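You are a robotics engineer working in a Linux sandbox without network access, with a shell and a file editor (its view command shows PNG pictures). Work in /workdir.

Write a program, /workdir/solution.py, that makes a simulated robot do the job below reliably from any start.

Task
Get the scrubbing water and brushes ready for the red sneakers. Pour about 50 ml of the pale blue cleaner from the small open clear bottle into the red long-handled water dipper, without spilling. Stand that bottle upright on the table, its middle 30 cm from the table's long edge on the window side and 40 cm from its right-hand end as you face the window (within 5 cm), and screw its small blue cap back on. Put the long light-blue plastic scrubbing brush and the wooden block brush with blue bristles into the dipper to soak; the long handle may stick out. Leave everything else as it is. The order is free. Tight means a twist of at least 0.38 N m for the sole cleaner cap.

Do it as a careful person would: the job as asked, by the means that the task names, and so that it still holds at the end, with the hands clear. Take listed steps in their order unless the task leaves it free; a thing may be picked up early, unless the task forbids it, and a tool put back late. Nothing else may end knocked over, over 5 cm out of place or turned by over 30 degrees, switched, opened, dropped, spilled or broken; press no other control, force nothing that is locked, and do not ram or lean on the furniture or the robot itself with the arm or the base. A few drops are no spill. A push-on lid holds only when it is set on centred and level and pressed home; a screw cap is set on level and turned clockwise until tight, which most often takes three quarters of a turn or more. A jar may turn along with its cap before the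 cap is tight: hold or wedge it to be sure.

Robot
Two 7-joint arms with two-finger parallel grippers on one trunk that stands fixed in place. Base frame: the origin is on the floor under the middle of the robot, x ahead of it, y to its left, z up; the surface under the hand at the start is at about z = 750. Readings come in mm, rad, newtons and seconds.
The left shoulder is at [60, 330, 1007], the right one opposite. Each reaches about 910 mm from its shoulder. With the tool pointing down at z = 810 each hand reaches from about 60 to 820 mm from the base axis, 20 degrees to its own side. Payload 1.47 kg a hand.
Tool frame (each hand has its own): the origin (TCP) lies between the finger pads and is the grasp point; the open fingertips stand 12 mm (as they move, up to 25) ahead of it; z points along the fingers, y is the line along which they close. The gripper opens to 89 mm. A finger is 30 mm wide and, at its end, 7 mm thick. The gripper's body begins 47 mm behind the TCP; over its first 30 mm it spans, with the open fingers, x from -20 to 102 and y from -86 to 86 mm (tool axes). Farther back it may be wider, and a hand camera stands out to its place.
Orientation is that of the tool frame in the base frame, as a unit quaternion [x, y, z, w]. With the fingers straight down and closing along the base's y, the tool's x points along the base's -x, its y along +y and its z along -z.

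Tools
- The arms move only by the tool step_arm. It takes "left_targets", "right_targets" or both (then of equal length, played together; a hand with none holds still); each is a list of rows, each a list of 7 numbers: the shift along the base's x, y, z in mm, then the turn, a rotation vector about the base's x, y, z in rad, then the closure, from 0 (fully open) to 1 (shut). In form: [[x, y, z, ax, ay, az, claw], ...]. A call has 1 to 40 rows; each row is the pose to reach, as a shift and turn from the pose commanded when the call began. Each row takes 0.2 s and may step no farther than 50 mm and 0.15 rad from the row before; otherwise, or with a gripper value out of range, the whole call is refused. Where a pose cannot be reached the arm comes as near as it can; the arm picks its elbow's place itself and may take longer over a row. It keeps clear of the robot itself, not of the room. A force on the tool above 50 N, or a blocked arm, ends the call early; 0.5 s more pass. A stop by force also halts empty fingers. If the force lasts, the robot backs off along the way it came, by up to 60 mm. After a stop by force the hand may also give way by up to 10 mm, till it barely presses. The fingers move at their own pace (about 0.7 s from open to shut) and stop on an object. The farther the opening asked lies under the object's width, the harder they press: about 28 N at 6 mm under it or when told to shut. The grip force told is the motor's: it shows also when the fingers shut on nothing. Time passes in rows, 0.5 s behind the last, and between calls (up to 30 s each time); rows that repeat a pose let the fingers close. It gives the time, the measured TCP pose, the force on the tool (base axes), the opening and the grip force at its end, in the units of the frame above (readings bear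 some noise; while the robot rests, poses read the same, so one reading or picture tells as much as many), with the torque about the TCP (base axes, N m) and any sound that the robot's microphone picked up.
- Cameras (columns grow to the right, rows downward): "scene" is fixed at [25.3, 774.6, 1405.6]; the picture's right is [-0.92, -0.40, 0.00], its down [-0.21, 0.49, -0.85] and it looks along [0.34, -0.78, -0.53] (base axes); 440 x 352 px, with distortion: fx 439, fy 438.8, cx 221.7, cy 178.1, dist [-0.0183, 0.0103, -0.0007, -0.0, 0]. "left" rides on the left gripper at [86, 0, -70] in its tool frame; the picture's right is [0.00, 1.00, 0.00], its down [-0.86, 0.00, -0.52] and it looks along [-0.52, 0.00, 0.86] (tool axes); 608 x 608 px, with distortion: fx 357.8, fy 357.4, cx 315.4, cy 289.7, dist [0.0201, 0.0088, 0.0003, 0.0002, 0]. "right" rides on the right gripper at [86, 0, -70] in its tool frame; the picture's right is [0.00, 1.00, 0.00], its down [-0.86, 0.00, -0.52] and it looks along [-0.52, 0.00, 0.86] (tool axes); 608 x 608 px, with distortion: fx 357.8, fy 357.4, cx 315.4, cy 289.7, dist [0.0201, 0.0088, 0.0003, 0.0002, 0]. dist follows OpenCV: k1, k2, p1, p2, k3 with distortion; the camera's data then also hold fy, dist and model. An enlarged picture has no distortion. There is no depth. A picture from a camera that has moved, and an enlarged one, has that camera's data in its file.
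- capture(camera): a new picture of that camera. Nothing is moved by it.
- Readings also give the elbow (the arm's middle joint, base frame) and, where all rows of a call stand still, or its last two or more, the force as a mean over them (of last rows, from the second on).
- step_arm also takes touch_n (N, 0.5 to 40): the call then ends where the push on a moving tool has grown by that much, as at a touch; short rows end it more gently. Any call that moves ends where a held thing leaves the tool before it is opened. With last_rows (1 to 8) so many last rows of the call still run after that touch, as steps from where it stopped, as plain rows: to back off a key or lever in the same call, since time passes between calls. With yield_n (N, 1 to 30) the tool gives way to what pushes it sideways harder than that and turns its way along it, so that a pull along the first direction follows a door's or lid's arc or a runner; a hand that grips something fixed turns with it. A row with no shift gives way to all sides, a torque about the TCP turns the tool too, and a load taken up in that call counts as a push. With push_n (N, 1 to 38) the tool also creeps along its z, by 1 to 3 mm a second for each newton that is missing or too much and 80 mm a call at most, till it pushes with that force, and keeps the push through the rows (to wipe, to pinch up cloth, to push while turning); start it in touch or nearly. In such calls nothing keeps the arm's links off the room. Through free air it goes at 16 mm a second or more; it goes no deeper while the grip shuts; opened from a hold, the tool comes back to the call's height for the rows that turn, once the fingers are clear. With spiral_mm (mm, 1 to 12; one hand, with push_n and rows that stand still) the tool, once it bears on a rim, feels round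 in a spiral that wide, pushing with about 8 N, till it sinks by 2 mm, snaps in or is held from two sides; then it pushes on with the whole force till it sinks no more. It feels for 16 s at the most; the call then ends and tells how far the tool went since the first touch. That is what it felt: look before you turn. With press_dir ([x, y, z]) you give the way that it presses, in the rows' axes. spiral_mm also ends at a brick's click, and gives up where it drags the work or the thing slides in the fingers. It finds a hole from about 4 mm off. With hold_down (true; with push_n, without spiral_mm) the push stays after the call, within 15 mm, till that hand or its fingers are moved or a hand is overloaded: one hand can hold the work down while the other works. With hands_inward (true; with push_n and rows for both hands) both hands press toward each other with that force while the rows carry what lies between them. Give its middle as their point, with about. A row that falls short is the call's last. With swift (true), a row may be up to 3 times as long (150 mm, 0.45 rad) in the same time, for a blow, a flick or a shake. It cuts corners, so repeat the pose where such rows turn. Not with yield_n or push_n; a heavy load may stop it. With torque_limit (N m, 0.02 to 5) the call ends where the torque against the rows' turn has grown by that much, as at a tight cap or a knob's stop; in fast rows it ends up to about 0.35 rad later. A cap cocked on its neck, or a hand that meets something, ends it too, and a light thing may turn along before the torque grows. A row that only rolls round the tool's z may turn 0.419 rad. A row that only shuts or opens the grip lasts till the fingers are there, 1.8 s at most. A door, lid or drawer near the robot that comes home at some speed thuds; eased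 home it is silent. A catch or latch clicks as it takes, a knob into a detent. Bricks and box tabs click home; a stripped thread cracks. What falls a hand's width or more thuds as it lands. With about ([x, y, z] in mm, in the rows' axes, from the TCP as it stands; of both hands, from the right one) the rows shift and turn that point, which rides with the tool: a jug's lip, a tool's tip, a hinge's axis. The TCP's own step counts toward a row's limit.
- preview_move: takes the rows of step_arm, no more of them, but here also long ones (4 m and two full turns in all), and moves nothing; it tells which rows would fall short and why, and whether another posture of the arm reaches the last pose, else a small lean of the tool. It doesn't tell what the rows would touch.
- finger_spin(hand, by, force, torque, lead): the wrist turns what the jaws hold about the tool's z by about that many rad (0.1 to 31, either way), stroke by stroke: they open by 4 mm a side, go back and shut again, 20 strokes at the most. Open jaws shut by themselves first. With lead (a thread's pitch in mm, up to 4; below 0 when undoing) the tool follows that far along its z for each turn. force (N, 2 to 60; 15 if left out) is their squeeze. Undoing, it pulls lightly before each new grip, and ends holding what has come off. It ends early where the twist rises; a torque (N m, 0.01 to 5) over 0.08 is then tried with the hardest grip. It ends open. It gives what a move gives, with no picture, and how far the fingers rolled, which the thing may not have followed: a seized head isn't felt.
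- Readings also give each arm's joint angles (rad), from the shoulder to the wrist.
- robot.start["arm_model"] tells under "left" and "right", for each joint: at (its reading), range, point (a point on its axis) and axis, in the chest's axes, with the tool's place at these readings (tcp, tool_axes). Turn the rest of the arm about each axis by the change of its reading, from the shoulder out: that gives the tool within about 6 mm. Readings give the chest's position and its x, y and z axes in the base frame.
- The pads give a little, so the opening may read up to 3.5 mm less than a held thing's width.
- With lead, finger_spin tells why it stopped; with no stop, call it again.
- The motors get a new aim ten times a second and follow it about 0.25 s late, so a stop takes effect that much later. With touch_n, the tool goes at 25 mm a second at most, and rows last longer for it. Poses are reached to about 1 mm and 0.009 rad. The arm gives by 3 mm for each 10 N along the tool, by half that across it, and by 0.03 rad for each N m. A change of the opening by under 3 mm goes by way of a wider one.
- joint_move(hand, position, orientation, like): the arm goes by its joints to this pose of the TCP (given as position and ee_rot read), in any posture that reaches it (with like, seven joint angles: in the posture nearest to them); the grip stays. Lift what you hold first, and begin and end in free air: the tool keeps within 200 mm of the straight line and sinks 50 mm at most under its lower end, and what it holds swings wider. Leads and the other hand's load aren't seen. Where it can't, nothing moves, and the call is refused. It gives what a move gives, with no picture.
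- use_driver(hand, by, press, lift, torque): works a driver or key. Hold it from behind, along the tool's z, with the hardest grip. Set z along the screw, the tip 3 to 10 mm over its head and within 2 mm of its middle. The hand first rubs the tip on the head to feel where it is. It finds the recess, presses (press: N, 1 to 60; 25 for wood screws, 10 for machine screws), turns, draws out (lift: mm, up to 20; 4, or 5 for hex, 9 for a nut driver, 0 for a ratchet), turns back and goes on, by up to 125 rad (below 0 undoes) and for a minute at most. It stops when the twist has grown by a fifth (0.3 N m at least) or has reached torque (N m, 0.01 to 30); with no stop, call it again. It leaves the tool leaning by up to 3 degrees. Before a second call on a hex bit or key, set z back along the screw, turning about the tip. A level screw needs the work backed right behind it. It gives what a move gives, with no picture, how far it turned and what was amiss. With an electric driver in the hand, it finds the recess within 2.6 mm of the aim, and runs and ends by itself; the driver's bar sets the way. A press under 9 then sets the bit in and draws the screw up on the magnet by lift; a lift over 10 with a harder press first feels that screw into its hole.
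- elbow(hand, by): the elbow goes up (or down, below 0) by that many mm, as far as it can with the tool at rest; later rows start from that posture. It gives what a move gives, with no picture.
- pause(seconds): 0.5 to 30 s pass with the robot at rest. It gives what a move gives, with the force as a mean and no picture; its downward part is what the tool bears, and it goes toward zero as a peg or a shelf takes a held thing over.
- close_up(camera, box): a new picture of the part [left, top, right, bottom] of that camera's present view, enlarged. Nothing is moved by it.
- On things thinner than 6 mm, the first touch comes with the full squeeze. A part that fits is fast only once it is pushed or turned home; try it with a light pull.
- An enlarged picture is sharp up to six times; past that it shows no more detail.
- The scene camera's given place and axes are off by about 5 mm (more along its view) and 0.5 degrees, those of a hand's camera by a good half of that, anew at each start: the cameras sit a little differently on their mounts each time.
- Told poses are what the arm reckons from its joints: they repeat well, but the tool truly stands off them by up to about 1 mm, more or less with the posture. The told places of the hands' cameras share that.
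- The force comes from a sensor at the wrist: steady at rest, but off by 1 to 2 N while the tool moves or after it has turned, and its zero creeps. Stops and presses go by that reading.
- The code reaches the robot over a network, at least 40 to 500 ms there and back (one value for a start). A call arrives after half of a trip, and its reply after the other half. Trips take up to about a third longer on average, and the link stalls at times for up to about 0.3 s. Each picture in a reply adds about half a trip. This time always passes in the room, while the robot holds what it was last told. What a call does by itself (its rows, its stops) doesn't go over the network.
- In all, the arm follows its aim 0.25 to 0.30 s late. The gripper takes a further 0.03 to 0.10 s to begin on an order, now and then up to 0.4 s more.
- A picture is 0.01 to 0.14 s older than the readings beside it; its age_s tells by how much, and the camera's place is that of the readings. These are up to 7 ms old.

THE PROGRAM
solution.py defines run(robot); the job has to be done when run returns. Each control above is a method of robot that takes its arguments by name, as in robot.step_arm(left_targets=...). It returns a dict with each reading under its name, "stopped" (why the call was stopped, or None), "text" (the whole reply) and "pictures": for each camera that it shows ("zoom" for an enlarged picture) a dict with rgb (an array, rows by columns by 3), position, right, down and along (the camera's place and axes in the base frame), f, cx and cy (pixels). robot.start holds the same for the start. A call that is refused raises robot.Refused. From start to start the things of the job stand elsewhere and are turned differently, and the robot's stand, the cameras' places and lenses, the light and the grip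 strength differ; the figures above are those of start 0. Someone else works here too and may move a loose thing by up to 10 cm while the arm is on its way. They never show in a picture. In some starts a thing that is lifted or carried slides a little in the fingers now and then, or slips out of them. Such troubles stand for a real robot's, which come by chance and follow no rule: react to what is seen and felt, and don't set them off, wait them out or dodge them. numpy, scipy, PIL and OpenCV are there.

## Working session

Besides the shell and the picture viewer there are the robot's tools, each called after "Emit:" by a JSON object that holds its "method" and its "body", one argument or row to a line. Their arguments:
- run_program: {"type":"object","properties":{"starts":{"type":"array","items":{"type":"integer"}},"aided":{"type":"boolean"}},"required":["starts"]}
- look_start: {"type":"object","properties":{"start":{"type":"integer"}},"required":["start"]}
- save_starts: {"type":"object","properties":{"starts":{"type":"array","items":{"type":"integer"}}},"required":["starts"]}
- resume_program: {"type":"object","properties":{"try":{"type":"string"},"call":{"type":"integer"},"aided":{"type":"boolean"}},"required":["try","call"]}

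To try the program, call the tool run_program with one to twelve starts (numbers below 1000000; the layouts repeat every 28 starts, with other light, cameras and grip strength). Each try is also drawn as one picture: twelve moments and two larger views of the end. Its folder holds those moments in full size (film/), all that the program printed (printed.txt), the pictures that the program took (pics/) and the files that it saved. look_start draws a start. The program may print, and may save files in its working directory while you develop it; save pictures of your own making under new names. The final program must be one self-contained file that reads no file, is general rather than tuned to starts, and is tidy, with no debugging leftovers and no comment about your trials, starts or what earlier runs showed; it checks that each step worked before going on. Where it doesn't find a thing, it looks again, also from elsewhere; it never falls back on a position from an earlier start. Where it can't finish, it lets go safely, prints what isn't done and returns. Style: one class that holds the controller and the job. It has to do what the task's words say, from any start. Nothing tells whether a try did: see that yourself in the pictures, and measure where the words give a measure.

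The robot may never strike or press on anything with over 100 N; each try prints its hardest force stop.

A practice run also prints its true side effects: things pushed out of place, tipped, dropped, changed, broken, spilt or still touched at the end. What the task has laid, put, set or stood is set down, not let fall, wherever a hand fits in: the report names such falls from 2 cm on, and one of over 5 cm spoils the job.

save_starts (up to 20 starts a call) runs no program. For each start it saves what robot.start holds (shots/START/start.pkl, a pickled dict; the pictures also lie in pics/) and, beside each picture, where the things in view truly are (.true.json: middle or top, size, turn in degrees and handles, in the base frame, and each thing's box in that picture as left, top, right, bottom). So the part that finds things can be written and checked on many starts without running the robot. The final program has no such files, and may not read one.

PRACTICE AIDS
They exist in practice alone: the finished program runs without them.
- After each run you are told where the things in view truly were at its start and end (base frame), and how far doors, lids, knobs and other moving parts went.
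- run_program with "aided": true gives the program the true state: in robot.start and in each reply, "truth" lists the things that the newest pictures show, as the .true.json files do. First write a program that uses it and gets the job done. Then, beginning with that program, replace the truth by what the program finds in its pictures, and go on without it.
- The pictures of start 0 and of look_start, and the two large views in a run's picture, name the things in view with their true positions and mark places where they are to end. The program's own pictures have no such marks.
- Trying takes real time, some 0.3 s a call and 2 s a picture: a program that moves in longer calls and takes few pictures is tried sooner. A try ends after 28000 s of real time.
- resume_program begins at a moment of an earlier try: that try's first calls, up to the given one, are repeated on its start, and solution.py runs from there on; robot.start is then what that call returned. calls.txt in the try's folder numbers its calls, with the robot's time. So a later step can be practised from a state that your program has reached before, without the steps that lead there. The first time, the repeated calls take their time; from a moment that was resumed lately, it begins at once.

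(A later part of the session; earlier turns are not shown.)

```bash
cd /workdir; sed -n 760,1090p solution.py
```

```text
    def reach_down(self, hand, grasp):
        """Lowers the open fingers round a thing, feeling for what may be in their way."""
        self.move(hand, raised(grasp, 45), stride=25)
        if self.move(hand, grasp, stride=5, touch_n=10) and self.pose(hand)[0][2] > grasp[0][2] + 3:
            raise RuntimeError(f"the {hand} hand met something on its way down")

    def set_down(self, hand, pose):
        """Lowers the load toward a pose at which it should stand, until it is felt to."""
        for _ in range(3):
            if not self.move(hand, raised(pose, -12), stride=3, touch_n=3):
                raise RuntimeError(f"the {self.load[hand]['name']} met nothing to stand on")
            if self.pose(hand)[0][2] < pose[0][2] + 3:
                break

    def rise(self, hand):
        if self.pose(hand)[0][2] < TABLE + HIGH - 25:
            self.move(hand, at_height(self.pose(hand), HIGH))

    def clear_hand(self, hand):
        """Puts what the hand holds back where it last rested, lets go and rises."""
        load = self.load[hand]
        if load and np.linalg.norm(self.pose(hand)[0] - load["rest"][0]) > 10:
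            self.rise(hand)
            self.move(hand, at_height(load["rest"], HIGH), raised(load["rest"], 80), stride=30, turn=6)
            self.set_down(hand, load["rest"])
        if load:
            self.let_go(hand, load["width"] * 1.6)
        position, axes = self.pose(hand)
        if axes[2, 2] > -0.6 and "bottle" in self.things and apart(position, self.things["bottle"]["at"]) < 50:
            self.move(hand, backed_off((position, axes), 110), stride=20)
        self.rise(hand)
        self.grip(hand, FULL_OPENING)

    def room(self, without):
        """How far each cell of the grid is from the clutter and from the job's things but one."""
        solid = self.clutter.copy()
        for name, thing in self.things.items():
            if name != without:
                solid |= footprint(name, thing, 0) & (GRID[..., 2] < TABLE + SIZE[name][2])
        return (ndimage.distance_transform_edt(~np.pad(solid, ((0, 0), (0, 0), (0, 9)))) - 0.3) * CELL

    def in_reach(self, hand, poses):
        rows = self.rows(hand, self.one_call(hand, poses))
        return not rows or "every row is in reach" in self.robot.preview_move(**{f"{hand}_targets": rows})["text"]

    def swing_to(self, hand, pose, posture):
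        """Takes the empty hand by the arm's joints to a pose high over the table; tells whether it could."""
        self.rise(hand)
        try:
            self.state = self.robot.joint_move(hand=hand, position=pose[0].tolist(), like=posture.tolist(),
                                               orientation=Rotation.from_matrix(pose[1]).as_quat().tolist())
        except self.robot.Refused:
            return False
        if self.state["stopped"]:
            raise RuntimeError(self.state["stopped"])
        return True

    def choose(self, hand, options, route, opening, without=None):
        """Picks from options, which map to their costs, the one whose route(*option) suits the arm best.

        The hand ends at that route's first pose: straight if it holds something, else by its joints.
        """
        arm, keys, loaded = self.arms[hand], list(options), self.load[hand] is not None
        routes = [[self.pose(hand)] * loaded + route(*key) for key in keys]
        present = np.array([self.state[f"{hand}_joint angles"]])
        seeds = [present if loaded else seed_postures(arm, poses[0][0]) for poses in routes]
        costs, postures = rate_routes(arm, routes, seeds, opening, self.room(without))
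        costs += list(options.values())
        for index in np.argsort(costs)[:8]:
            poses = routes[index]
            if (loaded or self.swing_to(hand, poses[0], postures[index])) and self.in_reach(hand, poses[1:]):
                self.cramped[hand] = costs[index] > 30
                if loaded:
                    self.move(hand, poses[1], stride=30, turn=6)
                return keys[index]
        raise RuntimeError(f"the {hand} arm finds no way to its work")

    def go_to(self, hand, place, azimuth, pitch):
        """Brings the hand high over a place."""
        def route(swing):
            return [(on_table(place) + UP * 400, frame(azimuth + swing, pitch))]

        position, axes = self.pose(hand)
        if np.linalg.norm(position - route(0)[0][0]) > 10 or angle_between(axes, route(0)[0][1]) > 25:
            self.choose(hand, {(0,): 0, (-20,): 5, (20,): 5}, route, FULL_OPENING)

    def rest(self, hand):
        self.go_to(hand, *LOOKOUTS[hand][-1])

    # ------------------------------------------------------------ looking

    def look(self, hand):
        """The hand camera's picture, prepared, with where the hand's own parts are and the things were last."""
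        position, axes = self.pose(hand)
        spheres = hand_spheres(self.state[f"{hand}_width"])
        spheres[:, :3] = position + spheres[:, :3] @ axes.T
        return {**prepare(self.robot.capture(camera=hand)["pictures"][hand]), "hand": spheres,
                "expected": {name: thing["at"] for name, thing in self.things.items()}}

    def survey(self, wanted):
        """Finds the things, the clutter and the bottle's place, from more lookouts while any is missing."""
        pictures, sightings = [], {name: [] for name in SEE}
        for lookouts in (LOOKOUTS, SPARE_LOOKOUTS):
            for hand, places in lookouts.items():
                self.rest(self.other(hand))
                for place, azimuth, pitch in places:
                    self.go_to(hand, place, azimuth, pitch)
                    picture = self.look(hand)
                    pictures.append({**picture, "bare": bare_table(picture)})
                    for name, see in SEE.items():
                        thing = see(picture)
                        if thing:
                            sightings[name].append({**thing, "share": thing["share"] - apart(thing["at"], place) / 400})
                self.rest(hand)
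            self.corner = self.corner or see_table_corner(pictures)
            if self.corner and all(sightings[name] for name in wanted):
                break
        if not self.corner:
            raise RuntimeError("the table's edges are not to be seen")
        corner, azimuth = self.corner
        self.goal = corner - heading(azimuth) * FROM_WINDOW_EDGE + heading(azimuth + 90) * FROM_RIGHT_END
        self.things = {name: agreed(seen) for name, seen in sightings.items() if seen}
        self.clutter = carve_clutter(pictures, corner, azimuth)
        for name, thing in self.things.items():
            self.clutter &= ~footprint(name, thing, 18)

    def where(self, name):
        if name not in self.things:
            raise RuntimeError(f"the {name} is not to be seen")
        return self.things[name]

    def still_there(self, name, picture):
        """Notes where the picture shows a thing, and tells whether that is where it was thought to be."""
        before, now = self.where(name), SEE[name](picture)
        if now is None:
            raise RuntimeError(f"the {name} is not where it was")
        if name == "block brush":
            now["azimuth"] = before["azimuth"] + (now["azimuth"] - before["azimuth"] + 90) % 180 - 90
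        self.things[name] = now
        swing = (now.get("azimuth", 0) - before.get("azimuth", 0) + 180) % 360 - 180
        return apart(before["at"], now["at"]) < 20 and abs(swing) < 20

    def approach(self, hand, name, options, route, opening):
        """Follows the best route to its third pose, looking at the thing on the way; plans anew if it has moved.

        Gives the option taken and the last picture.
        """
        for _ in range(4):
            option = self.choose(hand, options, route, opening, without=name)
            self.closure[hand] = float(1 - opening / FULL_OPENING)
            for stop in (1, 2):
                self.move(hand, route(*option)[stop])
                picture = self.look(hand)
                if not self.still_there(name, picture):
                    break
            else:
                return option, picture
        raise RuntimeError(f"the {name} does not stay in one place")

    def watch(self, hand, name):
        """Takes a picture of a thing from above and from the hand's own side, out of the other arm's way."""
        azimuth = -70 if hand == "left" else 70
        self.go_to(hand, self.where(name)["at"] - heading(azimuth) * 210, azimuth, pitch=50)
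        return self.look(hand)

    def check_seat(self, hand):
        """Looks at the held bottle or cap, notes how it has slid since it was first looked at, and tells how far."""
        load = self.load[hand]
        slide, share = see_slide(self.look(hand), load["name"], self.held_pose(hand, "first seat"),
                                 load.get("slide", np.zeros(5)))
        if share < 0.45:
            raise RuntimeError(f"the {load['name']} does not sit well in the fingers")
        load["slide"] = slide
        change = (slide - load.setdefault("first slide", slide)) * [1, 0, 1, 0, 1]
        change[abs(change) < np.repeat(LEAST_SLIDE[load["name"]], (3, 2))] = 0
        load["seat"] = slid(load["first seat"], SIZE[load["name"]][2], change)
        return np.linalg.norm(change)

    # ------------------------------------------------------------ the cleaner

    @staticmethod
    def pouring_pose(dipper, azimuth, side, tilt):
        """The foot and axes of the bottle, held along an azimuth and tipped to one side over the dipper."""
        axes = turned(UP, azimuth + side) @ turned([0, 1, 0], tilt)
        lip = (dipper - heading(azimuth + side) * np.interp(tilt, [0, 70], [60, 35])
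               + UP * np.interp(tilt, [0, 50, 70, 85], [CARRY + BOTTLE[-1][1], 230, 198, 186]))
        return lip - axes @ [BOTTLE[-1][0], 0, BOTTLE[-1][1]], axes @ turned(UP, -side)

    def side_options(self, hand, place, best):
        """Azimuths for a grip from the side, and their costs: the wrist needs some angle off the arm's own line."""
        return {(self.outward(hand, place) + side * swing,): abs(swing - best) / 6
                for side in (-1, 1) for swing in range(best - 8, 90, 8)}

    def side_route(self, azimuth):
        """The way from above to a grip on the middle of the standing bottle's body."""
        grasp = self.where("bottle")["at"] + UP * BOTTLE[1][1] / 2 - heading(azimuth) * PAD_MIDDLE, frame(azimuth, 20)
        near = backed_off(grasp, 100)
        return [at_height(near, HIGH), at_height(near, 160), near, grasp]

    def measure(self, picture):
        level = see_level(picture, self.where("bottle")["foot"])
        if level is None:
            raise RuntimeError("the cleaner's level does not show")
        return bottle_volume(level)

    def lift_bottle(self, hand, azimuth):
        grasp = self.side_route(azimuth)[-1]
        self.move(hand, grasp, stride=20)
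        position, axes = self.pose(hand)
        foot = on_table(position + heading(azimuth) * PAD_MIDDLE)
        self.take(hand, "bottle", (39, 48), (foot, axes @ grasp[1].T @ turned(UP, azimuth)))
        self.check_seat(hand)
        self.move(hand, raised(grasp, CARRY), stride=12)

    def pour(self, hand, keep):
        """Tilts the held bottle over the dipper until it keeps that many millilitres.

        Tells whether it did: a bottle that has slid far in the fingers needs a new grip first.
        """
        def tilted(azimuth, side, tilts):
            dipper, seat = self.where("dipper")["at"], self.load[hand]["seat"]
            return [self.tool_for(seat, *self.pouring_pose(dipper, azimuth, side, tilt)) for tilt in tilts]

        def route(azimuth, side):
            return tilted(azimuth, side, (0, 25, 50, 70, final + 2, 50, 0))

        final, present = tilt_to_keep(keep), azimuth_of(self.pose(hand)[1][:, 2])
        dry = tilt_to_keep(self.full_volume) - 14
        options = {(present + swing, side): abs(swing) / 100
                   for swing in range(-130, 131, 5) for side in (-SIDEWAYS, SIDEWAYS)}
        for _ in range(4):
            if self.check_seat(hand) > 20:
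                return False
            option = self.choose(hand, options, route, SIZE["bottle"][1], without="bottle")
            if self.check_seat(hand) > 20:
                return False
            if self.still_there("dipper", self.look(self.other(hand))):
                self.move(hand, *tilted(*option, np.linspace(0, dry, 14)))
                if self.still_there("dipper", self.look(self.other(hand))):
                    break
                self.move(hand, raised(self.pose(hand), 60))
        else:
            raise RuntimeError("the dipper does not stay in one place")
        self.move(hand, *tilted(*option, [*np.linspace(dry, final, 18), *[final] * 18, *np.linspace(final - 3, 0, 15)]))
        return True

    def stand_bottle(self, hand):
        """Stands the held bottle at its place and backs off; gives the hand's azimuth and a picture of the bottle."""
        def standing(azimuth):
            return self.tool_for(self.load[hand]["seat"], self.goal, turned(UP, azimuth))

        def route(azimuth):
            away = backed_off(standing(azimuth), 100)
            return [raised(standing(azimuth), CARRY), standing(azimuth), away, at_height(away, HIGH)]

        azimuth, = self.choose(hand, self.side_options(hand, self.goal, 32), route, BOTTLE_OPENING, without="bottle")
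        self.check_seat(hand)
        self.move(hand, raised(standing(azimuth), 60), stride=30)
        self.check_seat(hand)
        self.set_down(hand, standing(azimuth))
        self.check_seat(hand)
        foot = self.held_pose(hand)[0]
        if foot[2] > TABLE + 9:
            raise RuntimeError("something lies at the bottle's place")
        self.things["bottle"] = {"at": on_table(foot)}
        self.let_go(hand, BOTTLE_OPENING)
        self.move(hand, self.side_route(azimuth)[2], stride=25)
        picture = self.look(hand)
        if not self.still_there("bottle", picture):
            raise RuntimeError("the bottle is not where it was stood")
        return azimuth, picture

    def pour_cleaner(self):
        """Pours the dose and stands the bottle at its place; reads the level there and adds what is missing."""
        def route(azimuth, swing, side):
            way, dipper = self.side_route(azimuth), self.where("dipper")["at"]
            seat = way[-1][1].T @ (self.where("bottle")["at"] - way[-1][0]), way[-1][1].T @ turned(UP, azimuth)
            pouring = [self.pouring_pose(dipper, azimuth + swing, side, tilt) for tilt in (0, 50, 88)]
            return way + [raised(way[-1], CARRY)] + [self.tool_for(seat, *pose) for pose in pouring]

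        hand = self.nearer_hand(self.goal)
        self.still_there("dipper", self.watch(self.other(hand), "dipper"))
        options = {(azimuth, swing, side): cost for swing in range(-100, 101, 25) for side in (-SIDEWAYS, SIDEWAYS)
                   for (azimuth,), cost in self.side_options(hand, self.where("bottle")["at"], 32).items()}
        (azimuth, *_), picture = self.approach(hand, "bottle", options, route, BOTTLE_OPENING)
        self.full_volume = self.full_volume or self.measure(picture)
        keep = self.full_volume - DOSE_ML
        for _ in range(7):
            poured = self.full_volume - self.measure(picture)
            if poured > DOSE_ML - 5:
                print(f"Poured about {poured:.0f} ml of the cleaner.")
                return
            self.lift_bottle(hand, azimuth)
            if self.pour(hand, keep):
                keep -= 4
            azimuth, picture = self.stand_bottle(hand)
        raise RuntimeError("too little cleaner comes out")

    def place_bottle(self):
        """Checks that the bottle stands at its place, and takes it there if it does not."""
        hand = self.nearer_hand(self.goal)
        self.still_there("bottle", self.watch(hand, "bottle"))
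        place = self.where("bottle")["at"]
        if apart(place, self.goal) > 22:
            options = self.side_options(hand, place, 32)
            (azimuth,), _ = self.approach(hand, "bottle", options, self.side_route, BOTTLE_OPENING)
            self.lift_bottle(hand, azimuth)
            self.stand_bottle(hand)
            self.rise(hand)

    # ------------------------------------------------------------ the cap

    def over_bottle(self, azimuth):
        return self.where("bottle")["at"] + UP * (CAP_SEAT + 75), frame(azimuth, 90)

    def turn_cap_over(self, hand):
        """Rights a cap that lies hollow side up, by two quarter turns between which it stands on its edge."""
        def holding(azimuth, pitch, height, middle):
            axes = frame(azimuth, pitch)
            return self.where("cap")["at"] + UP * height - axes @ middle, axes

        def quarters(azimuth):
            return [(holding(azimuth, 30, before, middle), holding(azimuth, 120, after, middle))
                    for before, after, middle in ((7, 15, (-9, 0, 22)), (15, 7, (1.5, 0, 24)))]

        def route(azimuth):
            start, end = quarters(azimuth)[0]
            return [at_height(start, HIGH), start, end, at_height(end, HIGH)]

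        azimuth, = self.choose(hand, {(azimuth,): 0 for azimuth in range(0, 360, 15)}, route, 52, without="cap")
        for start, end in quarters(azimuth):
```

```bash
cd /workdir; sed -n 1090,1400p solution.py
```

```text
        for start, end in quarters(azimuth):
            self.move(hand, raised(start, 8), stride=25)
            self.move(hand, start, stride=2, touch_n=5)
            self.take(hand, "cap", (26, 33), start)
            self.move(hand, raised(start, 15), raised(end, 15))
            self.set_down(hand, end)
            self.let_go(hand, 35)
        self.rise(hand)

    def pick_cap(self, hand, facing):
        """Picks up the cap, pinching it from two sides first so that it sits on the tool's axis."""
        height = 1.5 + fingertip_lead(SIZE["cap"][1])

        def route(azimuth, swing):
            first, second = ((self.where("cap")["at"] + UP * height, frame(a, 90)) for a in (azimuth + swing, azimuth))
            return [at_height(first, HIGH), at_height(first, 170), at_height(first, 75), first, second,
                    raised(second, CARRY), *(self.over_bottle(facing + turn) for turn in (90, 0, -90))]

        options = {(azimuth, swing): 0 if swing else 15 for azimuth in range(-150, 151, 15) for swing in (-90, 0, 90)}
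        for _ in range(3):
            (azimuth, swing), _ = self.approach(hand, "cap", options, route, 52)
            if not self.where("cap")["hollow"]:
                break
            self.turn_cap_over(hand)
        else:
            raise RuntimeError("the cap stays hollow side up")
        first, second, lifted = route(azimuth, swing)[3:6]
        self.reach_down(hand, first)
        self.grip(hand, SIZE["cap"][1] - 3)
        pinched = self.pose(hand)[0]
        self.grip(hand, 46)
        self.move(hand, (pinched, second[1]), turn=8)
        position, ahead = self.pose(hand)[0], heading(azimuth)
        foot = on_table(position + ahead * ((pinched - position) @ ahead))
        self.take(hand, "cap", (26, 33), (foot, turned(UP, azimuth)))
        self.cap_rest = self.pose(hand)
        self.check_seat(hand)
        self.move(hand, lifted, stride=30)

    def centre_on_bottle(self, hand, facing):
        """Finds the bottle's axis from two looks a quarter turn apart, between which the camera's error turns along."""
        for _ in range(4):
            sightings = []
            for turn in (90, 0):
                self.move(hand, self.over_bottle(facing + turn))
                if not self.still_there("bottle", self.look(hand)):
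                    break
                sightings.append(self.where("bottle")["at"])
            else:
                first, second = sightings
                self.things["bottle"] = {"at": (first + second + np.cross(UP, first - second)) / 2}
                return
        raise RuntimeError("the bottle does not stay in one place")

    def feel_rim(self, hand):
        """Presses the held cap on the rim and lifts it again; gives the way to the neck, from where the cap bore."""
        edge, readings = self.held_pose(hand)[0] - self.pose(hand)[0], []
        for lift in (-5, 0, 0, 7, 0, 0):
            self.step(hand, self.rows(hand, [raised(self.pose(hand), lift)] * 2))
            readings.append([self.state[f"{hand}_ft_force"], self.state[f"{hand}_ft_torque"]])
        force, torque = np.mean(readings[:3], axis=0) - np.mean(readings[3:], axis=0)
        return heading(azimuth_of(np.cross(UP, 1000 * torque - np.cross(edge, force))))

    def seat_cap(self, hand, facing):
        """Sets the held cap level on the neck; while it lands on the rim, lifts it and aims nearer to the neck."""
        def seated():
            return self.tool_for(self.load[hand]["seat"], aim, turned(UP, facing))

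        aim = self.where("bottle")["at"] + UP * CAP_SEAT
        self.check_seat(hand)
        self.move(hand, raised(seated(), 16), stride=15)
        for _ in range(14):
            self.move(hand, raised(seated(), 11))
            if not self.move(hand, raised(seated(), -5), stride=1.5, touch_n=3):
                raise RuntimeError("the cap does not meet the bottle")
            self.check_seat(hand)
            if self.held_pose(hand)[0][2] < aim[2] + 3.5:
                self.load[hand]["rest"], self.cap_turn = self.pose(hand), 0.0
                return
            aim = aim + 0.8 * self.feel_rim(hand)
        raise RuntimeError("the cap does not go over the neck")

    def hold_bottle(self, hand):
        """Grips the standing bottle from the side, camera below, under the other hand; gives its azimuth."""
        def route(azimuth):
            grasp = foot + UP * 74 - heading(azimuth) * 8, frame(azimuth, 27, camera_below=True)
            return [at_height(backed_off(grasp, 120), HIGH), backed_off(grasp, 120), backed_off(grasp, 10), grasp]

        foot = self.where("bottle")["at"]
        azimuth, = self.choose(hand, self.side_options(hand, foot, 22), route, BOTTLE_OPENING, without="bottle")
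        self.grip(hand, BOTTLE_OPENING)
        for pose, stride in zip(route(azimuth)[1:], (45, 15, 4)):
            self.move(hand, pose, stride=stride)
        self.take(hand, "bottle", (39, 48), (foot, np.eye(3)))
        return azimuth

    def twist_cap(self, hand, start, end, **options):
        """Turns the cap on the neck to an azimuth, from a new grip at another if the hand is open; tells of a stop."""
        if not self.load[hand]:
            place = self.where("bottle")["at"] + UP * (CAP_SEAT + 23 - min(self.cap_turn, 360) / 90)
            self.move(hand, (place, self.pose(hand)[1]), stride=10)
            self.move(hand, (place, frame(start, 90)), turn=8)
            self.take(hand, "cap", (26, 33), (place, np.eye(3)))
        position, axes = self.pose(hand)
        stopped = self.move(hand, (position, frame(end, 90)), turn=4.5, **options)
        self.cap_turn -= np.degrees(Rotation.from_matrix(self.pose(hand)[1] @ axes.T).as_rotvec()[2])
        return stopped

    def screw_cap(self, hand, azimuth):
        """Turns the cap clockwise until it resists twice running; tells whether that was far enough to be home."""
        stops = 0
        while stops < 2:
            if self.cap_turn > 1080:
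                raise RuntimeError("the cap does not get tight")
            limit = TIGHT_NM + (0.1 if self.cap_turn < 600 else 0.02)
            stops = stops + 1 if self.twist_cap(hand, azimuth + 45, azimuth - 45, push_n=4, torque_limit=limit) else 0
            self.let_go(hand, 42)
        return self.cap_turn > 220

    def unscrew_cap(self, hand, azimuth):
        """Takes off a cap that has jammed askew, so that it can be laid down and picked up anew."""
        while self.cap_turn > -30:
            self.let_go(hand, 42)
            self.twist_cap(hand, azimuth - 45, azimuth + 45)
        self.move(hand, raised(self.pose(hand), 20), stride=3, touch_n=10)
        self.load[hand]["rest"] = self.cap_rest

    def close_bottle(self):
        """Sets the cap on the bottle, unless it is there, and screws it tight while the other hand holds the bottle."""
        def route(azimuth):
            return [at_height(self.over_bottle(azimuth + turn), HIGH) for turn in (90, 0, -90)]

        hand = self.nearer_hand(self.goal)
        holder = self.other(hand)
        picture = self.watch(hand, "bottle")
        self.still_there("bottle", picture)
        facing = self.outward(holder, self.where("bottle")["at"]) + 22
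        if shows_capped(picture, self.where("bottle")["foot"]):
            self.choose(hand, {(facing,): 0}, route, 50)
            self.grip(hand, 50)
            self.centre_on_bottle(hand, facing)
        else:
            self.pick_cap(hand, facing)
            self.centre_on_bottle(hand, facing)
            self.seat_cap(hand, facing)
        azimuth = self.hold_bottle(holder)
        home = self.screw_cap(hand, azimuth)
        if not home:
            self.unscrew_cap(hand, azimuth)
        self.move(hand, raised(self.pose(hand), 70), stride=20)
        self.let_go(holder, BOTTLE_OPENING)
        self.move(holder, backed_off(self.pose(holder), 120), stride=20)
        self.rise(hand)
        self.rest(holder)
        if not home:
            raise RuntimeError("the cap jammed askew")
        picture = self.watch(hand, "bottle")
        self.still_there("bottle", picture)
        if not shows_capped(picture, self.where("bottle")["foot"]):
            raise RuntimeError("the cap is not on the bottle")
        self.things.pop("cap", None)
        print(f"The cap is tight after {self.cap_turn:.0f} degrees.")

    # ------------------------------------------------------------ the brushes

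    def look_into_dipper(self, hand):
        """A picture of the dipper from straight above."""
        azimuth = self.outward(hand, self.where("dipper")["at"])
        for _ in range(3):
            self.go_to(hand, self.where("dipper")["at"] - heading(azimuth) * 70, azimuth, CAMERA_DOWN)
            picture = self.look(hand)
            if self.still_there("dipper", picture):
                break
        return picture

    def bring_to_dipper(self, hand, options, way, opening):
        """Carries a brush to where the dipper shows past it, checks that, and lays it in along way(*option)."""
        def route(*option):
            poses = way(*option)
            azimuth = azimuth_of(poses[0][1][:, 1]) + 90
            lookout = self.where("dipper")["at"] - heading(azimuth) * 35 + UP * 260, frame(azimuth, 85)
            return [lookout, at_height(poses[0], HIGH), *poses]

        for _ in range(4):
            option = self.choose(hand, options, route, opening, without="dipper")
            if self.still_there("dipper", self.look(hand)):
                break
        above, *poses = way(*option)
        self.move(hand, at_height(above, HIGH), above, stride=30)
        self.move(hand, *poses, stride=5, touch_n=3)
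        self.let_go(hand, opening)
        self.move(hand, raised(self.pose(hand), 60), stride=12)
        self.rise(hand)

    def lay_block_brush(self, hand):
        """Grips the block brush across its sides and floats it on the water."""
        def route(flip, pitch, shift, lean):
            brush = self.where("block brush")
            along = heading(brush["azimuth"])
            axes = turned(along, lean) @ frame(brush["azimuth"] + flip, pitch)
            grasp = brush["at"] + along * shift + UP * (16 + abs(lean) / 4) - axes[:, 2] * 12, axes
            return [at_height(grasp, HIGH), at_height(grasp, 190), at_height(grasp, 110), grasp, at_height(grasp, 260)]

        def way(azimuth):
            foot = self.where("dipper")["at"] + heading(azimuth + 90) * 10 + UP * (WATER - 9)
            dip = turned([0, 1, 0], max(75 - option[1], 0))
            floating = self.tool_for(self.load[hand]["seat"], foot, turned(UP, azimuth) @ dip)
            return [raised(floating, 90), floating]

        options = {(flip, pitch, shift, lean): abs(pitch - 90) / 3 + abs(shift) / 4 + abs(lean)
                   for flip in (0, 180) for pitch in range(45, 106, 15)
                   for shift in (-35, -20, 0, 20) for lean in (-14, 0, 14)}
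        option, _ = self.approach(hand, "block brush", options, route, 56)
        *_, grasp, lifted = route(*option)
        self.reach_down(hand, grasp)
        brush = self.things.pop("block brush")
        self.take(hand, "block brush", (24, 48), (brush["at"], grasp[1] @ frame(0, option[1]).T))
        self.move(hand, lifted, stride=30)
        outward = self.outward(hand, self.where("dipper")["at"])
        options = {(outward + swing,): abs(swing) / 10 for swing in range(-30, 31, 15)}
        self.bring_to_dipper(hand, options, way, self.load[hand]["width"] + 10)

    def lay_long_brush(self, hand):
        """Grips the long brush by its shaft and leans it head down in the dipper, nudging the block aside."""
        def route(pitch, back):
            brush = self.where("long brush")
            axes, lookout = frame(brush["azimuth"], pitch), (brush["at"], frame(brush["azimuth"], 70))
            tips = brush["at"] - heading(brush["azimuth"]) * back + UP * (1.5 + 15 * abs(np.cos(np.radians(pitch))))
            grasp = tips - axes[:, 2] * fingertip_lead(22), axes
            return [*(at_height(lookout, height) for height in (HIGH, 220, 160)), raised(grasp, 45), grasp,
                    at_height(grasp, 260)]

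        def way(azimuth):
            dipper, axes = self.where("dipper")["at"], turned(UP, azimuth)
            side = -1 if block_offset @ axes[:, 1] > 0 else 1
            return [self.tool_for(self.load[hand]["seat"], dipper + axes @ tip, axes @ turned([0, 1, 0], 52))
                    for tip in ((8, 30 * side, 135), (8, 30 * side, 35), (32, 16 * side, 12))]

        options = {(pitch, back): abs(pitch - 70) / 3 + abs(back - 20) / 4
                   for pitch in range(50, 91, 10) for back in range(5, 51, 15)}
        option, _ = self.approach(hand, "long brush", options, route, 46)
        *_, grasp, lifted = route(*option)
        self.reach_down(hand, grasp)
        brush = self.things.pop("long brush")
        tip = brush["at"] + heading(brush["azimuth"]) * SIZE["long brush"][0] / 2
        self.take(hand, "long brush", (8, 30), (tip, turned(UP, brush["azimuth"])))
        self.move(hand, lifted, stride=30)
        dipper = self.where("dipper")["at"]
        block = self.things.get("block brush") or {"at": dipper, "azimuth": self.outward(hand, dipper)}
        block_offset = block["at"] - dipper
        options = {(block["azimuth"] + flip + swing,): abs(swing) / 3
                   for flip in (0, 180) for swing in range(-45, 46, 15)}
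        self.bring_to_dipper(hand, options, way, 36)

    def soak(self, name):
        """Lays a brush into the dipper unless it shows there, and checks that it then does."""
        def soaking(name):
            return see_soaking(picture, name, self.where("dipper")["at"])

        hand = self.nearer_hand(self.things.get(name, self.where("dipper"))["at"])
        self.rest(self.other(hand))
        picture = self.look_into_dipper(hand)
        if soaking("block brush"):
            self.things["block brush"] = soaking("block brush")
        if not soaking(name):
            {"block brush": self.lay_block_brush, "long brush": self.lay_long_brush}[name](hand)
            picture = self.look_into_dipper(hand)
        if not soaking(name):
            raise RuntimeError(f"the {name} does not show in the dipper")
        print(f"The {name} is in the dipper.")

    # ------------------------------------------------------------ the whole job

    def clear_hands(self):
        for hand in sorted(self.arms, key=lambda hand: -self.pose(hand)[0][2]):
            for _ in range(3):
                with contextlib.suppress(RuntimeError, self.robot.Refused):
                    self.clear_hand(hand)
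                    break

    def attempt(self, step, needs):
        """Tries a step; after a mishap clears the hands, surveys the table and tries again. Tells whether it worked."""
        for count in range(5):
            try:
                if count or self.goal is None:
                    self.survey(needs)
                step()
                return True
            except (RuntimeError, self.robot.Refused) as mishap:
                print(f"Mishap: {mishap}.")
                self.clear_hands()
        return False

    def run(self):
        plan = [("pouring the cleaner", self.pour_cleaner, list(SEE)),
                ("screwing the cap on", self.close_bottle, ["bottle", "cap"]),
                ("soaking the block brush", lambda: self.soak("block brush"), ["dipper", "block brush"]),
                ("soaking the long brush", lambda: self.soak("long brush"), ["dipper", "long brush"]),
                ("standing the bottle at its place", self.place_bottle, ["bottle"])]
        undone = [title for title, step, needs in plan if not self.attempt(step, needs)]
        self.clear_hands()
        print(f"Not done: {'; '.join(undone)}." if undone else "The job is done.")


def run(robot):
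    Job(robot).run()
```

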